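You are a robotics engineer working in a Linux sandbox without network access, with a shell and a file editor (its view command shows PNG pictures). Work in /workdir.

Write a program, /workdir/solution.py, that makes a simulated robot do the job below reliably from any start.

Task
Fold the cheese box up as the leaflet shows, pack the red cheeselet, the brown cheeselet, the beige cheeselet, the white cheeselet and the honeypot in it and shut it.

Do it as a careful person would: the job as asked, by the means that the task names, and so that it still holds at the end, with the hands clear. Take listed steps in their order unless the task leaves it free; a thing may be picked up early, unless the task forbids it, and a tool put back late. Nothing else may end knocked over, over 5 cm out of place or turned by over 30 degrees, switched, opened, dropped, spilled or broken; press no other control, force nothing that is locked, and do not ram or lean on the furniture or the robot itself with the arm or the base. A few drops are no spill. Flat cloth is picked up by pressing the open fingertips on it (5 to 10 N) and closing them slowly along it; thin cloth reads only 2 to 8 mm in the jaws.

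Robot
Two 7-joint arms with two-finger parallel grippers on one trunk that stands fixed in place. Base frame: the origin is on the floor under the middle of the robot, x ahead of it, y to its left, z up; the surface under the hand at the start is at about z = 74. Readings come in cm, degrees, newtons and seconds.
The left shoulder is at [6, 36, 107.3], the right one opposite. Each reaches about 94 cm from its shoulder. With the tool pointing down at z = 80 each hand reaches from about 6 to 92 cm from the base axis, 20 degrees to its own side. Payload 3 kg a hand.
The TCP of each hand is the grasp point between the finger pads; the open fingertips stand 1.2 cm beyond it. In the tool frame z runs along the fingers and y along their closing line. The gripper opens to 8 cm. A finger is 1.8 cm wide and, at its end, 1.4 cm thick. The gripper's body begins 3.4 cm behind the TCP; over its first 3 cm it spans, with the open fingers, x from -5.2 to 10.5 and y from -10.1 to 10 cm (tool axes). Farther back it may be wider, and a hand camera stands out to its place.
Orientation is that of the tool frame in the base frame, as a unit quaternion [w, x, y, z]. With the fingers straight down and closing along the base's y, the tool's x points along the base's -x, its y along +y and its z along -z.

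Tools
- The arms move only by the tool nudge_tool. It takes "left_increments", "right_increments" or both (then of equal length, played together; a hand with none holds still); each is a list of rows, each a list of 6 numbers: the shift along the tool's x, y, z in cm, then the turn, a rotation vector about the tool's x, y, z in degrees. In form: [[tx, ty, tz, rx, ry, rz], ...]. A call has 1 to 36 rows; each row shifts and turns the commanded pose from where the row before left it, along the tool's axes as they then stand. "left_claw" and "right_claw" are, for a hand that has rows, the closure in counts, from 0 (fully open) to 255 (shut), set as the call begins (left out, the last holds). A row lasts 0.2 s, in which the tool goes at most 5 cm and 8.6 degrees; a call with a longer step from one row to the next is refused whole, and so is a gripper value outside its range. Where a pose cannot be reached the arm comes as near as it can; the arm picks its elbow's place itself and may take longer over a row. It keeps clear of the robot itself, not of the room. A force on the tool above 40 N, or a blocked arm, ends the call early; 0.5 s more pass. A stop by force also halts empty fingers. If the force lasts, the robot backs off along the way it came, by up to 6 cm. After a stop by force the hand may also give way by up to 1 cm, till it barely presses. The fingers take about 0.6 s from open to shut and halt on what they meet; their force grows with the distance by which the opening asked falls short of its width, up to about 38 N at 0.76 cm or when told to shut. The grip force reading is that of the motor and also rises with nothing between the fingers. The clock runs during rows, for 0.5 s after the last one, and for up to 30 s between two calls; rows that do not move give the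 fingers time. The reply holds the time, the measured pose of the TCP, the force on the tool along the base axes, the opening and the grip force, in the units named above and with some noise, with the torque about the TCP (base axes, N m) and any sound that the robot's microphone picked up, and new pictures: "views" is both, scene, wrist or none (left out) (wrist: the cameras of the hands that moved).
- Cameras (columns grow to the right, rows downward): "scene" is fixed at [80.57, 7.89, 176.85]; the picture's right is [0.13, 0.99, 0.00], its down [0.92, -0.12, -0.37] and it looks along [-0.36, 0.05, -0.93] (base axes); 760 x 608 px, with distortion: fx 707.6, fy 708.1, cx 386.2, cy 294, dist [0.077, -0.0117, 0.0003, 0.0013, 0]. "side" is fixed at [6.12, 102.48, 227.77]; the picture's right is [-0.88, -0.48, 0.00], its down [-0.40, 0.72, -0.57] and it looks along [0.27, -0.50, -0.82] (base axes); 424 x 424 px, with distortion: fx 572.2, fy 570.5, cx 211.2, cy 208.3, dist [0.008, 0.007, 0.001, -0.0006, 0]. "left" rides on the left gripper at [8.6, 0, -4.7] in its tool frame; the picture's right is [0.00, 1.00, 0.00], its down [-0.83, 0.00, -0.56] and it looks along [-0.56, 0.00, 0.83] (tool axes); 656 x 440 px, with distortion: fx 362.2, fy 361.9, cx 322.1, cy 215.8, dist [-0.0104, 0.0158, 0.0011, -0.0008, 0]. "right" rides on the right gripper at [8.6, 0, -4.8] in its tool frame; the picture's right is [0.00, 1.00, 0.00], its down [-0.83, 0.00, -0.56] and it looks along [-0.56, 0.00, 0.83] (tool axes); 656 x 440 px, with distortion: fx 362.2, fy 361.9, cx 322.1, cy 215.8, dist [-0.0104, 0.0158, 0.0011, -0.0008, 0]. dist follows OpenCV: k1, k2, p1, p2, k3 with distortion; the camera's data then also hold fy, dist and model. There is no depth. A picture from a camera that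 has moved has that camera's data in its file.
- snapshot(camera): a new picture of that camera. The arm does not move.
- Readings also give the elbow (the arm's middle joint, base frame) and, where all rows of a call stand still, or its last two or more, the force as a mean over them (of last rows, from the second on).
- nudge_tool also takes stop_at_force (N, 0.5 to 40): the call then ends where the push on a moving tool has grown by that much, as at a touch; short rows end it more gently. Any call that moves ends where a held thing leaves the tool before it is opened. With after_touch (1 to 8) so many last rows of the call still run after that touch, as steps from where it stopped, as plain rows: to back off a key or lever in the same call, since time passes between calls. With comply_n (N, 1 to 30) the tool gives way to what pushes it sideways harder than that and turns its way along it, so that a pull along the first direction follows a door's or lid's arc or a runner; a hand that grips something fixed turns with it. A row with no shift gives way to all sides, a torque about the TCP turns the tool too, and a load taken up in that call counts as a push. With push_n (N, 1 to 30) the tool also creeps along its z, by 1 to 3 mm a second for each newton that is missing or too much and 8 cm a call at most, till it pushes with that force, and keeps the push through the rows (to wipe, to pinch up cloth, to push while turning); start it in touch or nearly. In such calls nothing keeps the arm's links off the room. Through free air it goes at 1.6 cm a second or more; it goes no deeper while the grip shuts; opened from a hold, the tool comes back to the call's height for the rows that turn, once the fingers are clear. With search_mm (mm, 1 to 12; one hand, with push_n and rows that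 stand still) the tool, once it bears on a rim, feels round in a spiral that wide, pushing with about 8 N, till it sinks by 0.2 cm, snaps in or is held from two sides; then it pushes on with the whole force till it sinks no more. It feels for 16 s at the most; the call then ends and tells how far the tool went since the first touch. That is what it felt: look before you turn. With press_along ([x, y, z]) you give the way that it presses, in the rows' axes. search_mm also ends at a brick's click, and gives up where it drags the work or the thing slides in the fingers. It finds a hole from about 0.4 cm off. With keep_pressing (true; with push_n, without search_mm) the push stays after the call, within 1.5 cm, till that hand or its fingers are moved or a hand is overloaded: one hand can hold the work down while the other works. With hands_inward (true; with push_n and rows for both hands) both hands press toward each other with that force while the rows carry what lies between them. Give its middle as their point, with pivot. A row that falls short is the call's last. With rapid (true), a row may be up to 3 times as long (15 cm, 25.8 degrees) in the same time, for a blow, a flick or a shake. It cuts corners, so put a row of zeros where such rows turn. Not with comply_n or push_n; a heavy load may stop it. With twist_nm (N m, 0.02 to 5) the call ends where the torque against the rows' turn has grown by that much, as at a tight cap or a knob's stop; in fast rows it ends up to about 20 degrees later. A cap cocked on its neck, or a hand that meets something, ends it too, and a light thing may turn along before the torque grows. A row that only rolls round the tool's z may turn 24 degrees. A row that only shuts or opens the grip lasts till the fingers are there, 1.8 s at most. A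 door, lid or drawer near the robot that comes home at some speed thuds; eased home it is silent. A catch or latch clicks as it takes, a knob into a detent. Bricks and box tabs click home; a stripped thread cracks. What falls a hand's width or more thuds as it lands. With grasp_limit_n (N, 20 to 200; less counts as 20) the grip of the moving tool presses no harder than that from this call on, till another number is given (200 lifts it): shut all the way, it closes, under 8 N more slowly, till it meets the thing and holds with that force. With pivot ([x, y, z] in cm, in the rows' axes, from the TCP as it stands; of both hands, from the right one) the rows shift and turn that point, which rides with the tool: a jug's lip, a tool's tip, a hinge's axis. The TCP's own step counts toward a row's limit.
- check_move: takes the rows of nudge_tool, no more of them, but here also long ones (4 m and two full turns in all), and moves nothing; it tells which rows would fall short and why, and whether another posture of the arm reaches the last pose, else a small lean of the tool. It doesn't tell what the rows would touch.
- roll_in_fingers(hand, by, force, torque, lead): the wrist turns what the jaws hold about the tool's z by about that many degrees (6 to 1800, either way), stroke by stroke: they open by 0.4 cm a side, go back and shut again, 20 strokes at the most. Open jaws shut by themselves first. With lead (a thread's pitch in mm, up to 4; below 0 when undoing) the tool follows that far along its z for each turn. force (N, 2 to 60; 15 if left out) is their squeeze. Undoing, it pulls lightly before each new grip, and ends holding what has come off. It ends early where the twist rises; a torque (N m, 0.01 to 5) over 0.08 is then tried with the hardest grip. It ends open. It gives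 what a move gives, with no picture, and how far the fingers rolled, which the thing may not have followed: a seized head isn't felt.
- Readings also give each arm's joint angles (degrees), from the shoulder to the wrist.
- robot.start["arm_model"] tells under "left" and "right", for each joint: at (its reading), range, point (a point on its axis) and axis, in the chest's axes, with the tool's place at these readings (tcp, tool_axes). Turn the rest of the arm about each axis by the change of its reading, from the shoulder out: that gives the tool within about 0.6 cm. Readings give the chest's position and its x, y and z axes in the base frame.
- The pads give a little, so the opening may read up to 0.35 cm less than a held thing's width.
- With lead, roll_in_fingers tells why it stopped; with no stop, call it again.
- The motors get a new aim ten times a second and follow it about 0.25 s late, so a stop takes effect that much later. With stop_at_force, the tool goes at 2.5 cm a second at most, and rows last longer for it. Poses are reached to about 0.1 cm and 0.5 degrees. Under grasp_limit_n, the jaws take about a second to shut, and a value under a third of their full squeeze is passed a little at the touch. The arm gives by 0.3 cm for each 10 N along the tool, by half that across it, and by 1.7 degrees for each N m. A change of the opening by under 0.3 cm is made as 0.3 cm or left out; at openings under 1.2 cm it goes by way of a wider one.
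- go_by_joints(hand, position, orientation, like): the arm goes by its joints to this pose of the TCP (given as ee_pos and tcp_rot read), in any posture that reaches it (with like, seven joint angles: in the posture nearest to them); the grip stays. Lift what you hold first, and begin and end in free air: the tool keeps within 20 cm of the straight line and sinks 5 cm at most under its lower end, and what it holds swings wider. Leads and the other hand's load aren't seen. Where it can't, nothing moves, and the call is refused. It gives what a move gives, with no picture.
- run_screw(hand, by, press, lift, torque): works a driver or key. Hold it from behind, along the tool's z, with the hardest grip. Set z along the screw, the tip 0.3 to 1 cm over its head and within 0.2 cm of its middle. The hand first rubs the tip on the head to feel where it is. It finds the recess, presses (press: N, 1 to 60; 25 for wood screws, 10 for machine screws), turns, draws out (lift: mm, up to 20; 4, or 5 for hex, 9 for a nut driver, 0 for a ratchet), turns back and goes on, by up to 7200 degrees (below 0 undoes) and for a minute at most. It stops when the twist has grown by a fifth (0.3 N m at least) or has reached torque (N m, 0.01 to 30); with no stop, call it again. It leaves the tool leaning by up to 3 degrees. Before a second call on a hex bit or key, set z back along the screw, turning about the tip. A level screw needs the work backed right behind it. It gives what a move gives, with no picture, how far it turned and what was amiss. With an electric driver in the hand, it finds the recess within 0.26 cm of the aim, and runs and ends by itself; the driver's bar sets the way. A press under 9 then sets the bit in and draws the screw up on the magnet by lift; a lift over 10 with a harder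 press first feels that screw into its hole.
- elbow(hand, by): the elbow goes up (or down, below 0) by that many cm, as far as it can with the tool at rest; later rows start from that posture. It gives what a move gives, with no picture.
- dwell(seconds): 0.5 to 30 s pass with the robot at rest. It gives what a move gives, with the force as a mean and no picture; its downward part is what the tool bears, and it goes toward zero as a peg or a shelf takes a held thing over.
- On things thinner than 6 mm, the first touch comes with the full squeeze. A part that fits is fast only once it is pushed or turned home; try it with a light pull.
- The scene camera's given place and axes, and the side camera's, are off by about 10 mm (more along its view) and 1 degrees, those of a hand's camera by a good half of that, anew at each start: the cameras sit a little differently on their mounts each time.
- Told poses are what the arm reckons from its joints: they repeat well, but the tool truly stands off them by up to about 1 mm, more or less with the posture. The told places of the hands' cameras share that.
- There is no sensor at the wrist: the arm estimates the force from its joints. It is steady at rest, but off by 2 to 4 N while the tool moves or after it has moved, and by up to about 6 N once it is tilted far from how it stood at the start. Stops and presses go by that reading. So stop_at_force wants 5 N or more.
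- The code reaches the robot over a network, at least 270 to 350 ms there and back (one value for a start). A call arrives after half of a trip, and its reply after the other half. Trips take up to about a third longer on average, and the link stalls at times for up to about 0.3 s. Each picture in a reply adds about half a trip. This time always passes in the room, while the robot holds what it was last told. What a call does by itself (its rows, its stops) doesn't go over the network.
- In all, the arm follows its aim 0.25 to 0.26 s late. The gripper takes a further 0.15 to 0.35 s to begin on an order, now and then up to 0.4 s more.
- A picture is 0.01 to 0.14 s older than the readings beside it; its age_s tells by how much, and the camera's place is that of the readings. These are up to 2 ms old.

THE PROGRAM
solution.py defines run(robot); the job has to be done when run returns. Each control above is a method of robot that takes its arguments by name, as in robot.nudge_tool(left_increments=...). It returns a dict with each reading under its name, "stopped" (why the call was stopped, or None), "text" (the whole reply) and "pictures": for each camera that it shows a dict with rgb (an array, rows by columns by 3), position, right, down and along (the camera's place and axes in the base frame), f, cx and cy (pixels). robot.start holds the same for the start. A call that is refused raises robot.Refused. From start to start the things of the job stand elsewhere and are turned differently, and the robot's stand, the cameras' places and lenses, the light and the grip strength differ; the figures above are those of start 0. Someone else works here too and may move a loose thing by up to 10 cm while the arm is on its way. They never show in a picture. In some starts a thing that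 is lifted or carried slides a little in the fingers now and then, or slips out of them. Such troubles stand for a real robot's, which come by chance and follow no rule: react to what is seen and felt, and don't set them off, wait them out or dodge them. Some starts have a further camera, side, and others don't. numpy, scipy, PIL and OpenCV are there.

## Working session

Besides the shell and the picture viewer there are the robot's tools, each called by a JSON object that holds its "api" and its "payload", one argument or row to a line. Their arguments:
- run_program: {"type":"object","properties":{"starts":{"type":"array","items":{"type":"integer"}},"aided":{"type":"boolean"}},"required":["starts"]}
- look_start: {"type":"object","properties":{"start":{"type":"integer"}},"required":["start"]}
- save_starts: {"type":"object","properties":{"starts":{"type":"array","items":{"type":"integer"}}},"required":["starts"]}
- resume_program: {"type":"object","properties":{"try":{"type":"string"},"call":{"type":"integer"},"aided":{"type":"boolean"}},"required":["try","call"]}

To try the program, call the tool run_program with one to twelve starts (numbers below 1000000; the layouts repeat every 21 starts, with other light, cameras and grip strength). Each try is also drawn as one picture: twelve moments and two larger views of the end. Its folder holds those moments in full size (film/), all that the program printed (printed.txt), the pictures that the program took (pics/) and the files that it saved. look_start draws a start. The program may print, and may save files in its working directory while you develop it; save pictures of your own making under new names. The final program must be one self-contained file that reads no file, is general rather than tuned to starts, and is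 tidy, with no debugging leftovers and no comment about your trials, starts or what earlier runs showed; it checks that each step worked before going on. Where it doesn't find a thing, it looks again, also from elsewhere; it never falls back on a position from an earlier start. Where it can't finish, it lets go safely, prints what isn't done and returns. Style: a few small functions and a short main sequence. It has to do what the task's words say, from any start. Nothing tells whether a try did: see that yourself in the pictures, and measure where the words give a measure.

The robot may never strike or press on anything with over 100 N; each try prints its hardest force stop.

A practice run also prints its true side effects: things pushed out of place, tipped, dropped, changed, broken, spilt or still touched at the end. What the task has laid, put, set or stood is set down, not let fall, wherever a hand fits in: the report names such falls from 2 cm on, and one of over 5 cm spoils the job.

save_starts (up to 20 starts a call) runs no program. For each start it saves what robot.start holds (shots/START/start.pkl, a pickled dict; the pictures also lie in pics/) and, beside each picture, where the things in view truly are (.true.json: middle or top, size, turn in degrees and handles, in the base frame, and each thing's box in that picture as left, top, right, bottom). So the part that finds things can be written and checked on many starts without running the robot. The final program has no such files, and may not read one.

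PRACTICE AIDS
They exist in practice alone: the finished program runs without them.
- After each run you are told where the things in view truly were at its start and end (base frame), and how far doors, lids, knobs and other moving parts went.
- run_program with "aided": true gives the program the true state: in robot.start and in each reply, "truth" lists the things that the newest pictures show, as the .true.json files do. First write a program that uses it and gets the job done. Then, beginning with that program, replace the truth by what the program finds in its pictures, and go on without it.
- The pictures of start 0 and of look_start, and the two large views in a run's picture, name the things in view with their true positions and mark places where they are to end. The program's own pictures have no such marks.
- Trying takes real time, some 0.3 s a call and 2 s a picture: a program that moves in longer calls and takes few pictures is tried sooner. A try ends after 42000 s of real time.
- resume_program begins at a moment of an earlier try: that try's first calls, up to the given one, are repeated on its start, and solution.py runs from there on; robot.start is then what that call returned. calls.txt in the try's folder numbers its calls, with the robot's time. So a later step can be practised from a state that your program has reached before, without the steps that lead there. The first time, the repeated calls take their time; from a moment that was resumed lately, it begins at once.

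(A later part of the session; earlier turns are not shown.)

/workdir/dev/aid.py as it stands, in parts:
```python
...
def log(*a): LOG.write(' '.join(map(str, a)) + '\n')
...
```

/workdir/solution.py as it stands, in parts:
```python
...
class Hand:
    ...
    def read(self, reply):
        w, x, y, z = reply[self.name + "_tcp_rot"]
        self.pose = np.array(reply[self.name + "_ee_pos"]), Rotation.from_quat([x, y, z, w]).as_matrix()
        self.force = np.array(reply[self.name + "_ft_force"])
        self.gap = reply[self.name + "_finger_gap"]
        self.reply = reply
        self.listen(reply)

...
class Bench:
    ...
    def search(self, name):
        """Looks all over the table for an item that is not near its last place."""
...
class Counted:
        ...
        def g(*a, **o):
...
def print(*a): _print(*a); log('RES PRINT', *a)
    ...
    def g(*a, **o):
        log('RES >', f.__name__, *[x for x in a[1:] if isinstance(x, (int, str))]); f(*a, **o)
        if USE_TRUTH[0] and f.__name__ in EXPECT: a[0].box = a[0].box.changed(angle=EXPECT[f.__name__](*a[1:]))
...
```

```bash
cd /workdir; cat > dev/tt <<'EOF'
#!/bin/bash
for d in /workdir/runs/$1*; do grep -E "^RES (T|CRASH|PRINT)|heard|its limit" $d/log.txt | sed -E 's/  +/ /g; s/\[ /[/g; s/ \]/]/g; s/^RES T //; s/ tip//; s/ q \[[^]]*\]//; s/ oF \[[^]]*\]//; s/ err \[[^]]*\]//; s/\.\]/]/g; s/\. / /g' | cut -c1-${2:-140}; done
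EOF
chmod +x dev/tt; dev/tt 087
```

```text
up [-11.19 9.21] F [-4 1] g3.29 box [-0 -0.1] FR=91 TO=8 IN=7 e--=92 e+-=92 
over45 [-9.2 8.19] F [-3 5] g3.29 box [-0 -0.1] FR=95 TO=25 IN=13 e--=110 e+-=111 
over70 [-8.21 6.88] F [-1 7] g3.32 box [-0 -0.1] FR=94 TO=48 IN=14 e--=111 e+-=111 
over90 [-7.94 5.84] F [-4 14] g3.29 box [-0 -0.1] FR=94 TO=54 IN=26 e--=115 e+-=115 
press [-7.9 5.6] F [-6 21] g3.27 box [-0 -0.1] FR=93 TO=55 IN=30 e--=115 e+-=115 
back [-8.22 6.4] F [-4 3] g3.29 box [-0 -0.1] FR=91 TO=52 IN=23 e--=97 e+-=97 
press [-8.04 5.29] F [-6 14] g3.24 box [-0 -0.1] FR=91 TO=54 IN=41 e--=97 e+-=97 
back [-8.59 7.33] F [-2 2] g3.29 box [-0 -0.1] FR=90 TO=40 IN=24 e--=92 e+-=92 
press [-7.97 5.12] F [-0 9] g3.32 box [-0 -0.1] FR=90 TO=61 IN=38 e--=95 e+-=95 
back [-8.19 6.46] F [-2 2] g3.32 box [-0 -0.1] FR=90 TO=49 IN=28 e--=92 e+-=92 
z4.8 [-8.09 5.03] F [-1 5] g3.32 box [-0 -0.1] FR=88 TO=66 IN=36 e--=92 e+-=92 
z4.4 [-8.03 4.68] F [-1 6] g3.32 box [-0 -0.1] FR=89 TO=70 IN=38 e--=93 e+-=93 
z4.0 [-8.07 4.21] F [0 6] g3.32 box [-0 -0.1] FR=90 TO=79 IN=38 e--=93 e+-=93 
z3.5 [-8.1 3.76] F [-0 6] g3.32 box [-0 -0.1] FR=90 TO=89 IN=36 e--=93 e+-=93 
z3.0 [-8.05 3.21] F [-0 5] g3.32 box [-0 -0.1] FR=90 TO=97 IN=35 e--=91 e+-=91 
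z2.4 [-8.06 2.57] F [1 5] g3.35 box [-0 -0.1] FR=90 TO=98 IN=42 e--=90 e+-=90 
z1.6 [-8 1.81] F [-0 4] g3.35 box [-0 -0.1] FR=90 TO=98 IN=49 e--=90 e+-=90 
palm15 [-8.02 0.47] F [1 2] g3.35 box [-0 -0.1] FR=89 TO=97 IN=58 e--=90 e+-=90 
palm25 [-8.06 0.46] F [1 4] g3.35 box [-0 -0.1] FR=89 TO=96 IN=58 e--=90 e+-=90 
palm32 [-8.07 0.49] F [1 3] g3.35 box [-0 -0.1] FR=89 TO=96 IN=58 e--=90 e+-=90 
palm37 [-8.01 0.47] F [0 2] g3.35 box [-0 -0.1] FR=89 TO=96 IN=57 e--=90 e+-=90 
```

```bash
cd /workdir && diff <(sed -n '/^def turn_ear/,/^def latch/p' runs/083_start43/solution.py) <(sed -n '/^def turn_ear/,/^def latch/p' runs/086_start43/solution.py); python3 - <<'EOF'
import glob,re
for d in sorted(glob.glob('/workdir/runs/08[1356]_*'))+sorted(glob.glob('/workdir/runs/076_*')):
    L=open(d+'/log.txt').read().split('\n')
    i=[k for k,l in enumerate(L) if '> roll_front' in l]
    if not i: continue
    M=[l for l in L[i[0]:] if l.startswith('#')]
    def p(l):
        t=re.search(r't(\d+) . (\d+) tip \[([^]]*)\].*? F \[([^]]*)\] g([\d.]+)',l)
        return int(t[1]),int(t[2]),[float(x) for x in t[3].split()],[float(x) for x in t[4].split()],float(t[5])
    k=[j for j,l in enumerate(M[:14]) if p(l)[1]>=30][0]
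    out=' '.join('%.2f/%.0f'%(p(l)[2][2],p(l)[3][2]) for l in M[k:k+8])
    sq=p(M[k+11])
    look=[l for l in L[:i[0]] if 'RES look' in l][-1]
    print(d[-11:], re.search(r'err (\[[^]]*\])',look)[1].replace(' ','').replace('0.','.').ljust(14), out, 'v%.2f'%p(M[k+7])[2][1], 'GOOD' if sq[4]>1.3 or sq[2][2]>1.45 else 'bad', sq[4])
EOF
```

```text
42c42
< def latch_again(bench):
---
> def latch_front(hand, box):
081_start23 [.-.2-.4]      6.00/17 5.81/26 5.85/13 5.58/18 5.54/6 5.26/11 5.58/4 1.75/5 v-7.88 GOOD 1.65
081_start29 [-.1-.1.1]     5.85/13 5.67/21 5.71/8 5.48/14 5.53/5 5.17/8 5.55/4 1.83/4 v-8.01 GOOD 2.11
081_start33 [.1-.3-.3]     5.90/15 5.70/22 5.73/10 5.52/16 5.55/4 5.25/8 5.56/3 1.74/4 v-7.94 GOOD 0.96
081_start36 [.1.1.3]       5.82/11 5.60/19 5.57/5 5.28/10 5.51/1 5.05/4 5.49/2 1.70/3 v-7.95 GOOD 1.96
081_start37 [.1..2]        5.94/15 5.74/23 5.82/9 5.57/14 5.62/5 5.24/7 5.59/2 1.86/5 v-7.94 GOOD 1.86
081_start39 [-.2-.1-.7]    5.84/16 5.69/25 5.74/11 5.53/19 5.55/6 5.15/8 5.56/6 1.78/5 v-7.87 GOOD 2.0
083_start43 [.1-.2-.]      5.89/12 5.66/17 5.63/5 5.40/11 5.56/4 5.20/5 5.56/4 1.85/4 v-7.94 GOOD 1.9
083_start44 [-.-.1-.4]     5.91/13 5.71/22 5.83/9 5.58/15 5.55/3 5.21/6 5.55/2 1.85/4 v-8.01 GOOD 1.96
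083_start48 [-.-.1.1]      5.84/13 5.66/22 5.70/9 5.49/15 5.51/5 5.18/7 5.58/4 1.76/3 v-8.00 GOOD 1.83
083_start49 [.1-.1-.4]     5.99/17 5.79/25 5.89/12 5.64/19 5.68/6 5.33/10 5.58/4 1.73/4 v-7.91 bad 0.89
083_start50 [.1-.2.]       5.93/15 5.70/24 5.73/12 5.51/20 5.47/5 5.05/6 5.49/5 1.65/3 v-8.02 GOOD 2.04
083_start51 [.-.1.]        5.82/15 5.65/24 5.72/10 5.50/16 5.54/4 5.17/8 5.53/5 1.76/5 v-7.99 GOOD 2.13
083_start52 [.1-.1.4]      5.75/14 5.54/21 5.55/7 5.27/14 5.48/7 5.05/7 5.45/5 1.77/4 v-8.06 GOOD 2.02
083_start53 [..1-.1]       5.76/12 5.50/18 5.52/5 5.24/10 5.48/5 5.07/5 5.47/5 1.72/4 v-7.87 GOOD 0.92
083_start55 [-.-..2]       5.78/18 5.56/25 5.53/11 5.26/15 5.45/7 5.01/8 5.44/6 1.69/5 v-7.95 GOOD 1.87
083_start56 [-.2-.2.1]     5.82/13 5.60/21 5.57/6 5.28/11 5.52/6 5.13/5 5.49/4 1.80/5 v-8.04 GOOD 2.09
083_start60 [.1-..3]       5.89/18 5.70/27 5.75/13 5.48/19 5.53/6 5.17/9 5.45/5 1.65/4 v-7.92 GOOD 1.76
083_start61 [-..1-.3]      5.93/15 5.74/21 5.80/10 5.59/16 5.57/5 5.26/8 5.58/4 1.75/3 v-8.03 bad 0.93Traceback (most recent call last):
  File "<stdin>", line 13, in <module>
IndexError: list index out of range
```

```bash
cd /workdir && ls dev src
```

```text
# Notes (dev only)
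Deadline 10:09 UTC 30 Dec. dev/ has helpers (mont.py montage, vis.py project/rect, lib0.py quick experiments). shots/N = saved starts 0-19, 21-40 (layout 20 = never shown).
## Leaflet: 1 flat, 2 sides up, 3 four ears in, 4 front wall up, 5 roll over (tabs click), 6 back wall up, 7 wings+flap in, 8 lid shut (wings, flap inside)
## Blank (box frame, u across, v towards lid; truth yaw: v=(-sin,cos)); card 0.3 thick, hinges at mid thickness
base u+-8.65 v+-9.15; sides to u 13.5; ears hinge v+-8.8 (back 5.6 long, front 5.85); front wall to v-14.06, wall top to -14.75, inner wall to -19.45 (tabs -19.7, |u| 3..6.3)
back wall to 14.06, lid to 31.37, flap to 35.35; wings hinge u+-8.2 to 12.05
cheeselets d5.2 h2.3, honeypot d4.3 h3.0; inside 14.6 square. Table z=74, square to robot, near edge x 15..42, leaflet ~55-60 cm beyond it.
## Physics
TCP z at touch: table +1.25, card +1.49. Crease: rest ~ 0.6*(max-13deg); 0.43 Ncm/deg for 17 cm crease.
dev:
a.png
aid.py
arm.py
b.png
build
c2
cl
core.py
data.py
dbg.py
e2
ev
exp.py
exp_full.py
f_072_start17.pkl
f_074_start0.pkl
f_074_start17.pkl
f_074_start19.pkl
f_076_start0.pkl
f_076_start17.pkl
f_076_start19.pkl
f_076_start3.pkl
f_076_start4.pkl
f_076_start5.pkl
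fold.py
guard.py
items.pkl
items.py
l
lg
lib0.py
m
m0.png
m12.png
m18.png
m6.png
maps.pkl
mk
mm
mock.py
mont.py
pp
proto_065.py
q
r
rs
t1.py
t10.py
t11.py
t12.py
t13.py
t14.py
t15.py
t16.py
t17.py
t18.py
t2.py
t3.py
t4.py
t5.py
t6.py
t7.py
t8.py
t9.py
top.py
tr
tt
v.png
vis.py
x.py
x_drag.py
x_head.txt
x_lay.py
x_now.py
x_roll.py
x_roll12.py
x_survey.py
x_tail.txt
xx
z

src:
1_core.py
2_see.py
3_carry.py
4_fold.py
5_main.py
```

```bash
cd /workdir && cat src/1_core.py
```

```text
"""Folds the cheese box, packs it and shuts it.

Lengths are in cm and angles in degrees. The box frame has its origin on the table under the middle of
the box's base; U runs across the box, away from the robot, and V runs toward the lid.
"""
from contextlib import suppress
from itertools import product

import cv2
import numpy as np
from scipy.optimize import least_squares
from scipy.spatial.transform import Rotation

TABLE = 74.0
TIP = 1.25          # from the TCP to the fingertips
FINGER = 1.38       # thickness of a fingertip
SHOULDER = np.array([6.0, 36.0])
ELBOW_OUT = [-98, 44, 112, 133, -42, 72, -54]
STILL = [[0.0] * 6]
U, V, UP = np.eye(3)


class Failed(Exception):
    """A step did not go as planned."""


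def sin(angle):
    return np.sin(np.radians(angle))


def cos(angle):
    return np.cos(np.radians(angle))


def turn(axis, angle):
    return Rotation.from_rotvec(np.radians(angle) * np.asarray(axis, float)).as_matrix()


def span(first, last, step):
    return np.linspace(first, last, int(np.ceil(abs(last - first) / step)) + 1)


class Frame:
    """Axes on the table: V is turned by yaw from the base's y, and U lies to its right (hand 1) or left (-1)."""

    def __init__(self, x=0.0, y=0.0, yaw=0.0, hand=1):
        self.x, self.y, self.yaw, self.hand = x, y, yaw, hand
        self.origin = np.array([x, y, TABLE])
        self.axes = turn(UP, yaw) * [hand, 1, 1]

    def point(self, local):
        return self.origin + np.asarray(local, float) @ self.axes.T

    def local(self, point):
        return (np.asarray(point, float) - self.origin) @ self.axes

    def tool(self, tip, camera, along=-UP):
        """Pose of the TCP with the fingertips at tip, pointing along, and the camera on that side of them."""
        z = self.axes @ along / np.linalg.norm(along)
        x = self.axes @ camera
        x = x - z * (x @ z)
        x /= np.linalg.norm(x)
        return self.point(tip) - TIP * z, np.column_stack([x, np.cross(z, x), z])


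ROOM = Frame()


class Hand:
    """One arm, moved through absolute poses (position, rotation matrix)."""

    def __init__(self, robot, name):
        self.robot, self.name = robot, name
        self.side = 1 if name == "left" else -1
        self.shoulder = SHOULDER * [1, self.side]
        self.mount = np.zeros(6)
        self.other = None
        self.pressing = self.shut = self.heard_click = False
        self.set_home(52)
        self.read(robot.start)
        self.aim = self.pose

    def set_home(self, x):
        self.home = ROOM.tool([x, 33 * self.side, 30], self.side * V)

    def heading(self, angle):
        """A level direction: 0 is toward the robot, 90 outward, 180 ahead. The wrist cannot pass through inward."""
        return -cos(angle) * U + sin(angle) * self.side * V

    def bearing(self, direction):
        return np.degrees(np.arctan2(direction[0], direction[1] * self.side)) + 90

    def listen(self, reply):
        self.heard_click |= "click" in reply["text"]

    def read(self, reply):
        w, x, y, z = reply[self.name + "_tcp_rot"]
        self.pose = np.array(reply[self.name + "_ee_pos"]), Rotation.from_quat([x, y, z, w]).as_matrix()
        self.force = np.array(reply[self.name + "_ft_force"])
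        self.gap = reply[self.name + "_finger_gap"]
        self.reply = reply
        self.listen(reply)

    def tip(self):
        return self.pose[0] + TIP * self.pose[1][:, 2]

    def rows(self, poses, step):
        (here, axes), rows = self.aim, []
        for there, goal in poses:
            spin = Rotation.from_matrix(axes.T @ goal).as_rotvec()
            count = int(max(np.linalg.norm(there - here) / step, np.degrees(np.linalg.norm(spin)) / 8.4)) + 1
            for i in range(count):
                now = axes @ Rotation.from_rotvec(spin * i / count).as_matrix()
                rows.append((np.r_[(there - here) @ now, np.degrees(spin)] / count).tolist())
            here, axes = there, goal
        self.aim = here, axes
        return rows

    def play(self, rows, gap=None, **options):
        """Runs the rows and tells whether the hand got to their end."""
        if gap is not None:
            options[self.name + "_claw"], self.shut = int(round(255 * (1 - gap / 8))), gap == 0
        for i in range(0, len(rows), 36):
            self.read(self.robot.nudge_tool(**{self.name + "_increments": rows[i:i + 36]}, **options))
            if self.reply["stopped"] or "out of reach" in self.reply["text"]:
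                break
        else:
            if np.linalg.norm(self.pose[0] - self.aim[0]) < 0.9 + 0.06 * np.linalg.norm(self.force):
                return True
        self.aim = self.pose
        return False

    def move(self, *poses, step=4.5, **options):
        if not self.play(self.rows(poses, min(step, 2.5) if self.other.pressing else step), **options):
            raise Failed(f"the {self.name} hand fell short ({self.reply['stopped'] or 'out of reach'})")

    def shift(self, by, **options):
        self.move((self.aim[0] + by, self.aim[1]), **options)

    def feel(self, by, force=6, step=0.15):
        """Shifts until the hand touches something, and tells whether it did."""
        return not self.play(self.rows([(self.aim[0] + by, self.aim[1])], step), stop_at_force=force)

    def touch_table(self):
        """Lowers the fingertips gently, and tells whether they met the table."""
        if self.feel((TABLE + 0.3 - self.tip()[2]) * UP):
            raise Failed("the fingers did not get down beside the card")
        return self.feel(-0.8 * UP, step=0.05)

    def grip(self, gap, **options):
        self.play(STILL, gap=gap, **options)

    def wait(self, seconds):
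        if seconds:
            self.robot.dwell(seconds=seconds)

    def press(self, force, by=(0, 0, 0), **options):
        """Presses on while shifting a little, and keeps pressing afterwards."""
        self.pressing = True
        rows = self.rows([(self.aim[0] + by, self.aim[1])], 1) + STILL * 3
        self.play(rows, push_n=force, keep_pressing=True, **options)

    def let_go(self):
        """Sets down an item that is still held, opens the fingers a little and draws them back."""
        self.ease()
        if self.shut and self.gap > 3.5:
            self.feel((TABLE + 0.8 - self.tip()[2]) * UP, step=0.4)
        if self.gap < 7:
            self.grip(min(8, self.gap + 1.5), grasp_limit_n=200)
        if self.tip()[2] < TABLE + 20:
            self.play(self.rows([(self.aim[0] - 5 * self.aim[1][:, 2], self.aim[1])], 1))

    def ease(self, by=1.5 * UP, step=0.8):
        """Ends a press."""
        if self.pressing:
            self.aim, self.pressing = self.pose, False
            self.play(self.rows([(self.aim[0] + by, self.aim[1])], step))
            self.aim = self.pose

    def rise(self, height):
        self.ease()
        lack = TABLE + height + TIP - self.aim[0][2]
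        if lack > 0.1:
            self.shift(lack * UP)

    def reach(self, pose, height=7, **options):
        """Goes to a pose from above, travelling with the fingertips at least that high."""
        self.rise(height)
        (here, axes), (there, goal) = self.aim, pose
        way = [(np.array([there[0], there[1], max(TABLE + height + TIP, there[2])]), goal)]
        if abs(self.bearing(axes[:, 0]) - self.bearing(goal[:, 0])) > 134:
            way.insert(0, (here, self.home[1]))
        self.move(*way, **options)
        self.aim = self.pose
        self.move(pose)

    def go_home(self):
        """Returns to the viewpoint beside the box."""
        if np.linalg.norm(self.pose[0] - self.home[0]) < 1:
            return
        self.rise(7)
        if abs(self.pose[0][1] - self.other.pose[0][1]) < 22:
            self.shift(8 * self.side * V)
        self.rise(24)
        self.move(self.home, gap=8)

    def spread(self):
        """Swings the elbow out of the other arm's way. If there is no way to that posture, it tries others."""
        x, y, z, w = Rotation.from_matrix(self.home[1]).as_quat()
        for offset in (0 * UP, 6 * UP, 6 * self.side * V, 6 * U):
            if np.abs(np.subtract(self.reply[self.name + "_joint angles"], ELBOW_OUT)).max() < 20:
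                break
            with suppress(self.robot.Refused):
                self.read(self.robot.go_by_joints(hand=self.name, position=(self.home[0] + offset).tolist(),
                                                  orientation=[w, x, y, z], like=ELBOW_OUT))
        self.aim = self.pose
```

```bash
cd /workdir && cat src/4_fold.py src/5_main.py
```

```text
def ray(angle):
    """The direction that rises from V by this angle."""
    return cos(angle) * V + sin(angle) * UP


def swung(pose, pivot, out, angle):
    """The pose after a turn about a level axis through the pivot that raises the direction out by this angle."""
    spin = turn(np.cross(out, UP), angle)
    return pivot + spin @ (pose[0] - pivot), spin @ pose[1]


def hold(hand, box, u, v, camera, gap=8, lean=0):
    """Presses the card on the table with the open fingers, and eases off any sideways force."""
    hand.reach(box.tool([u, v, 1.5], camera, -sin(lean) * camera - cos(lean) * UP), gap=gap)
    if not hand.feel(-2 * UP):
        raise Failed("there was no card to hold down")
    hand.press(14)
    for _ in range(2):
        hand.press(14, hand.force * [0.02, 0.02, 0])


def lift_edge(hand, box, hinge, out, edge, camera, top, preload, gap=0, wait=0):
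    """Raises a card's edge (its distance and height from the hinge) about the hinge, by the friction of a finger's back."""
    width, height = edge
    hand.reach(box.tool(hinge + (width + FINGER + gap / 2 + 0.7) * out + 0.6 * UP, camera), gap=gap)
    out = box.axes @ out
    if not hand.touch_table():
        raise Failed("there is no table beside the card")
    hand.shift(0.1 * UP)
    if not hand.feel(-1.6 * out):
        raise Failed("the fingers did not meet the card's edge")
    touch, axes = hand.aim[0] - 0.1 * UP, hand.aim[1]

    def at(angle, depth):
        return swung((touch - depth * out, axes), touch - width * out - height * UP, out, angle)[0], axes

    hand.move(at(0, preload), step=0.2)
    hand.move(*[at(angle, preload) for angle in (*span(25 / width, 10, 25 / width), *span(12, top, 3))])
    hand.wait(wait)
    hand.move(*[at(angle, preload * (4 * angle / top - 3)) for angle in span(top, top / 2, 3)])
    hand.shift(1.2 * out + 0.6 * UP, step=0.5)


def fold_over(hand, box, hinge, out, width, start, goal, wait):
    """Pushes a slightly raised panel well past upright and keeps it there, so that it springs back to upright."""
    lap = min(width * sin(start) - 0.15, 1.6)

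    def at(angle, lead=0.0):
        short = np.interp(angle, [60, 90, 160], [lap, 0.7, 1.1])
        radius, drop = (width - short, 0) if angle > 90 else (width, short)
        height = radius * sin(angle) + CARD / 2 * (1 - cos(angle)) - drop
        return box.tool(hinge + (radius * cos(angle) + CARD / 2 * sin(angle) + FINGER - lead) * out + max(height, 0.15) * UP, V)

    hand.reach(at(start, -1.0), gap=0)
    hand.move(*[at(angle, np.interp(angle, [60, 130], [0.45, 0.1])) for angle in span(start, goal, 4.5)], step=0.45)
    hand.wait(wait)
    hand.move(*[at(angle) for angle in span(goal, 90, 8)], at(60))


def start_side(bench, side):
    """Starts a side wall's crease: one hand holds that wall down while the other lifts the rest of the blank."""
    box, raised = bench.box, bench.box.angle["side", -side]
    holder, lifter = (bench.rear, bench.front)[::side]
    edge = 17.3 + 4.85 * cos(raised), 4.85 * sin(raised)
    hold(holder, box, 11.9 * side, 3.2 * side, side * U)
    lift_edge(lifter, box, side * (8.65 * U - 7 * V), -side * U, edge, -side * V, 55, 0.3 + 0.2 * edge[1], wait=15)
    holder.ease(2.4 * UP, 0.2)


def raise_side(bench, side, goal, wait):
    box = bench.box
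    hold(bench.front, box, 0, -18.3, -V)
    fold_over(bench.rear, box, 8.65 * side * U - 3 * V, side * U, 4.85, box.angle["side", side], goal, wait)


def pinch_ear(bench, side):
    """Turns a back ear in, lifting it so that it does not catch on the edge of the back wall."""
    box, hand = bench.box, bench.front

    def at(angle, height):
        along = cos(angle) * V - side * sin(angle) * U
        return box.tool(8.75 * side * U + 8.8 * V + 3.6 * along + height * UP, -along)

    start = box.angle["ear", side, 1]
    hold(bench.rear, box, 0, 29.5, V)
    hand.reach(at(start, 2.2), gap=4)
    hand.grip(0)
    hand.move(at(start, 3.2), at(max(start, 15), 3.2), step=0.3)
    hand.move(*[at(angle, np.interp(angle, [20, 60], [3.2, 2.3])) for angle in (*span(max(start, 20), 100, 5), *span(100, 50, 8))])
    hand.grip(3)


def turn_ear(bench, side, end, goal=140, give=0.7, wait=0):
    """Pushes an ear round, well past square. Till the front is latched, the side wall gives under this push."""
    box, hand = bench.box, bench.front
    start = max(0, box.angle["ear", side, end] - 5)

    def at(angle, away=0.0):
        hinge = np.array([(8.65 + give * min(1, (angle / 110) ** 2)) * side, 8.8 * end, np.interp(angle, [0, 24], [1.8, 3.4])])
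        along, normal = np.array([[-side * sin(angle), end * cos(angle), 0], [side * cos(angle), end * sin(angle), 0]])
        finger = FINGER * abs(cos(angle)) + 0.9 * abs(sin(angle))
        return box.tool(hinge + 4.2 * along + (finger + CARD / 2 + away) * normal, -V)

    hold(bench.rear, box, 0, 29 if end > 0 else 17, V)
    hand.reach(at(start, 2.5), gap=0)
    hand.move(*[at(angle) for angle in (*span(start, start + 24, 4), *span(start + 30, goal, 6))], step=0.6)
    hand.wait(wait)
    hand.move(*[at(angle) for angle in span(goal, 60, 10)])


def start_front(bench):
    hold(bench.rear, bench.box, 0, 15.5, -U)
    lift_edge(bench.front, bench.box, -9.15 * V, -V, (10.3, 0), -U, 60, 0.4, gap=3.3)


def roll_front(bench):
    """Raises the front wall and rolls it over the ears, in strokes that work the ears in under it."""
    box, hand = bench.box, bench.front
    at = lambda v, z: box.tool([0, v - 1.65 - FINGER, z], -U)
    up = lambda angle: at(-9.15 - 10.2 * cos(angle), 10.2 * sin(angle) - 0.95)
    over = lambda first, last: [at(-8.8 + 3.9 * sin(angle), 5.3 + 3.9 * cos(angle)) for angle in span(first, last, 5)]
    hold(bench.rear, box, 0, 15.5, -U)
    start = min(box.angle["front"], 60) - 6
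    hand.reach((up(start)[0] - 1.7 * box.axes @ V, up(start)[1]), 12, gap=3.3)
    hand.move(*[up(angle) for angle in span(start, 96, 4)], *over(10, 90))
    for back in (75, 60, 75):
        hand.move(at(-4.9, 4.8), step=0.15)
        hand.move(*over(90, back), *over(back, 90))
    hand.move(at(-4.9, 4.8), at(-5, 4.2), at(-5, 1.6), step=0.2, stop_at_force=20)
    bench.rear.rise(13)
    latch_front(hand, box)


def latch_front(hand, box):
    """Squeezes and rocks the doubled wall, which lies between the fingers, and presses it down till its tabs click."""
    at = lambda v, lean=0: box.tool([0, v, 1.2], -U, sin(lean) * V - sin(4) * U - UP)
    hand.heard_click = False
    hand.move(at(-8.4), gap=2.2, step=0.2)
    for force in (20, 24, 28, 28):
        hand.move(at(-8.7), gap=0, step=0.2)
        for lean in (8, -3, 8, -3):
            hand.move(*[at(-8.8, lean * part) for part in (1 / 3, 2 / 3, 1, 1)])
        hand.move(at(-8.8), gap=1.3)
        hand.feel(-0.8 * UP, force=10)
        hand.press(force)
        hand.grip(0)
        hand.grip(1.3)
        hand.ease()
        if hand.heard_click:
            break
    hand.grip(8)


def press_wall(bench):
    bench.front.reach(bench.box.tool([0, -8.8, 7], -U, -sin(4) * U - UP), gap=0)
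    bench.front.feel(-2.5 * UP, force=15)
    bench.front.press(20)


def grip_wall(hand, pose):
    hand.reach((pose[0] + 3.5 * UP, pose[1]), 9, gap=3)
    hand.move(pose, step=1, stop_at_force=12)
    hand.grip(0)
    if not 0.5 < hand.gap < 1.5:
        raise Failed("the fingers missed the front wall")


def tip_tray(hand, at, top, step, wait):
    """Tips the gripped tray through these poses and, whatever happens, back down; the other hand lets go on the way."""
    try:
        hand.move(*[at(angle) for angle in span(0, top, step)])
        hand.wait(wait)
    finally:
        reached = np.degrees(Rotation.from_matrix(at(0)[1].T @ hand.aim[1]).magnitude())
        hand.move(*[at(angle) for angle in span(reached, min(reached, 24), 3)])
        hand.other.rise(7)
        hand.move(*[at(angle) for angle in span(min(reached, 24), 0, 3)])
        hand.grip(3)


def start_wing(bench, side):
    """Starts a wing's crease: one hand holds the wing down while the other tips the box about that hinge."""
    box, hand = bench.box, bench.front
    pose = box.tool([-4.5 * side, -8.8, 3], -U, side * sin(15) * U - cos(15) * UP)
    pivot, out = box.point([8.2 * side, 0, CARD / 2]), -side * box.axes @ U
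    grip_wall(hand, pose)
    hold(bench.rear, box, 10.9 * side, 23.8, side * U, gap=7, lean=8)
    tip_tray(hand, lambda angle: swung((pose[0] + 0.6 * sin(angle) / cos(angle) * UP, pose[1]), pivot, out, angle), 56, 1.7, 15)


def raise_wing(bench, side, goal, wait):
    box = bench.box
    hold(bench.front, box, 0, 13.2, -U)
    fold_over(bench.rear, box, 8.2 * side * U + 28.3 * V, side * U, 3.85, box.angle["wing", side], goal, wait)


def raise_back(bench):
    """Creases the back wall: the tray is tipped up about that hinge while the table bears the lid."""
    box, hand = bench.box, bench.rear
    pose = box.tool([0, -8.8, 3], -U, -sin(16) * U - cos(16) * UP)

    def at(angle):
        position, axes = swung(pose, box.point([0, 9.15, CARD / 2]), -box.axes @ V, angle)
        return position + 0.2 * min(1, angle / 10) * UP, axes

    grip_wall(hand, pose)
    tip_tray(hand, at, 90, 3, 20)


def lid_end(wall, slope):
    """Where the flap's hinge is with the back wall and the lid at these slopes."""
    return 9.15 * V + CARD / 2 * UP + 4.91 * ray(wall) + 17.31 * ray(slope)


def bend_flap(bench):
    """Pinches the flap and turns it in. It is left short of square, so that it will press on the front wall."""
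    box, hand = bench.box, bench.rear
    wall, slope, start = box.angle["back"], box.slope(), box.angle["flap"]
    end = lid_end(wall, slope)
    at = lambda angle, away=1.1: box.tool(end + away * ray(slope + angle), -U, -ray(slope + angle))
    hand.reach(at(start, 6), end[2] + 8, gap=5)
    hand.move(at(start), step=1, stop_at_force=10)
    hand.grip(0)
    hand.move(*[at(angle) for angle in (*span(start, 98, 4), *span(98, 54, 4))])
    hand.grip(4)
    hand.move(at(54, 6))


def edge_pose(box, point, shaft):
    """Puts the edge of the fingertips that faces the tray on this point, with the hand rising by this angle."""
    return box.tool(point + 0.9 * ray(shaft - 90), ray(shaft - 90), -ray(shaft))


def lower_lid(bench):
    """Pushes the lid over from behind till it is nearly shut. The other hand squares the tray and keeps it from sliding."""
    box = bench.box = bench.box.changed([*(0.4 * bench.box.axes @ V)[:2], 0])
    front, rear = bench.front, bench.rear
    wall, start = box.angle["back"], box.slope()
    stop = lambda away: box.tool(-(9.3 + away) * V + 4 * UP - 0.9 * ray(25), -V, ray(-65))

    def at(slope):
        end = lid_end(min(90, wall + 0.86 * (slope - start)), slope)
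        return edge_pose(box, end - 2.5 * ray(slope) + CARD / 2 * ray(slope - 90), np.clip(slope - 4, 25, 50))

    position, axes = at(start - 8)
    rear.reach((position - 6 * axes[:, 2], axes), 24, gap=5)
    rear.move((position, axes), step=1.5)
    front.reach(stop(2.5), 9, gap=8)
    front.move(stop(0), step=0.3)
    rear.move(*[at(slope) for slope in span(start - 8, 132, 3)])
    front.move(stop(10))
    rear.move(edge_pose(box, V + 8 * UP, 50), step=0.6)


def tuck_flap(bench):
    """One finger keeps the lid down and the other guides the flap in, while the other hand backs the back wall."""
    box, front, rear = bench.box, bench.front, bench.rear
    pads = lambda point: box.tool(point + 2.5 * ray(20), -U, -ray(110))

    def on_flap(slope, flap):
        return lid_end(86, slope) + 2.5 * ray(slope + flap) + CARD / 2 * ray(slope + flap - 90)

    start = on_flap(163, 47) - 0.2 * V
    front.move(pads(start - 11 * V + 4 * UP), gap=5)
    front.move(pads(start + 2.5 * UP), pads(start), step=0.5)
    rear.shift(box.axes @ (4 * V + 1.5 * UP), step=1)
    rear.move(edge_pose(box, 12 * V + 10 * UP, 80), edge_pose(box, 11.5 * V + 3.5 * UP, 90))
    rear.move(edge_pose(box, 9.6 * V + 3.5 * UP, 90), step=0.4)
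    front.move(*[pads(on_flap(*angles)) for angles in ((163, 70), (162, 90), (162, 106), (167, 106), (170, 106))], step=0.18)
    front.shift(box.axes @ (-1.5 * V), step=0.3)
    front.move(box.tool([0, -7.8, 5.9], -U), step=0.2)
    front.feel(-1.6 * UP, force=10)
    front.shift(1.5 * UP, step=0.3)
    rear.shift(box.axes @ (3 * V))


def shut_lid(bench):
    lower_lid(bench)
    tuck_flap(bench)


def press_lid(bench):
    bench.front.reach(bench.box.tool([0, -5, 8], -V), 10, gap=0)
    bench.front.feel(-3.4 * UP, force=8)


def ensure(bench, what, done, action, *arguments, hinges=(), tries=3):
    """Takes a step till a look shows that it has worked. It is to bring the hinges to the given angles."""
    for _ in range(tries):
        if done():
            return
        try:
            action(bench, *arguments)
        except (Failed, bench.robot.Refused) as trouble:
            print(f"To {what}: {trouble}.")
            bench.let_go()
        bench.go_home()
        bench.look(dict(hinges))
    if not done():
        raise Failed(f"could not {what}")


def crease(bench, hinge, least, action, *arguments):
    ensure(bench, f"fold the panel {hinge}", lambda: bench.box.angle[hinge] >= least, action, *arguments,
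           hinges={hinge: least + 5})


def push_into_place(bench):
    """Sets aside an item that is in the blank's way, or else gives the blank one push."""
    *push, path = plan_push(bench)
    for name, place in bench.items.items():
        if in_the_way(bench, place[None], path)[0]:
            return set_aside(bench, name, path)
    push_blank(bench, *push, path)


def lay_out(bench):
    choose_place(bench)
    ensure(bench, "push the blank to its place", lambda: misplacement(bench.box, bench.goal) < 1.4, push_into_place, tries=25)
    for name in ITEMS:
        ensure(bench, f"set the {name} aside", lambda: not in_the_way(bench, bench.items[name][None])[0], set_aside, name, tries=6)


def fold_tray(bench):
    for side in (-1, 1):
        crease(bench, ("side", side), 11, start_side, side)
    for side in (1, -1):
        crease(bench, ("side", side), 45, raise_side, side, 125, 0)
        crease(bench, ("side", side), 83, raise_side, side, 160, 15)
    for side in (1, -1):
        crease(bench, ("ear", side, 1), 25, pinch_ear, side)
        crease(bench, ("ear", side, -1), 62, turn_ear, side, -1)
    crease(bench, "front", 13, start_front)
    ensure(bench, "roll the front wall over", lambda: bench.box.angle["front"] > 80, roll_front, hinges=ROLLED)
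    bench.box = bench.box.changed(angle=ROLLED)
    for side in (-1, 1):
        crease(bench, ("ear", side, 1), 88, turn_ear, side, 1, 165, 0.1, 5)


def fold_lid(bench):
    for side in (1, -1):
        crease(bench, ("wing", side), 12, start_wing, side)
    for side in (1, -1):
        crease(bench, ("wing", side), 45, raise_wing, side, 125, 0)
        crease(bench, ("wing", side), 85, raise_wing, side, 165, 5)
    crease(bench, "back", 25, raise_back)
    crease(bench, "flap", 36, bend_flap)
    press_wall(bench)
    bench.go_home()


def fill(bench):
    for name in ITEMS:
        ensure(bench, f"pack the {name}", lambda: packed(bench, name), pack, name, tries=8)


def shut(bench):
    ensure(bench, "tuck the flap in", lambda: bench.box.slope() > 171, shut_lid, hinges=SHUT)
    ensure(bench, "press the lid home", lambda: bench.box.slope() > 178, press_lid, hinges=SHUT)


def run(robot):
    bench = Bench(robot)
    steps = {"find the things": Bench.survey, "lay out the blank": lay_out, "fold the tray": fold_tray,
             "fold the lid": fold_lid, "pack the box": fill, "shut the box": shut}
    for done, step in enumerate(steps.values()):
        try:
            step(bench)
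        except (Failed, robot.Refused) as trouble:
            print(f"Stopped: {trouble}. Not done: {', '.join(list(steps)[done:])}.")
            bench.let_go()
            return
    print("The box is folded, packed and shut.")
```

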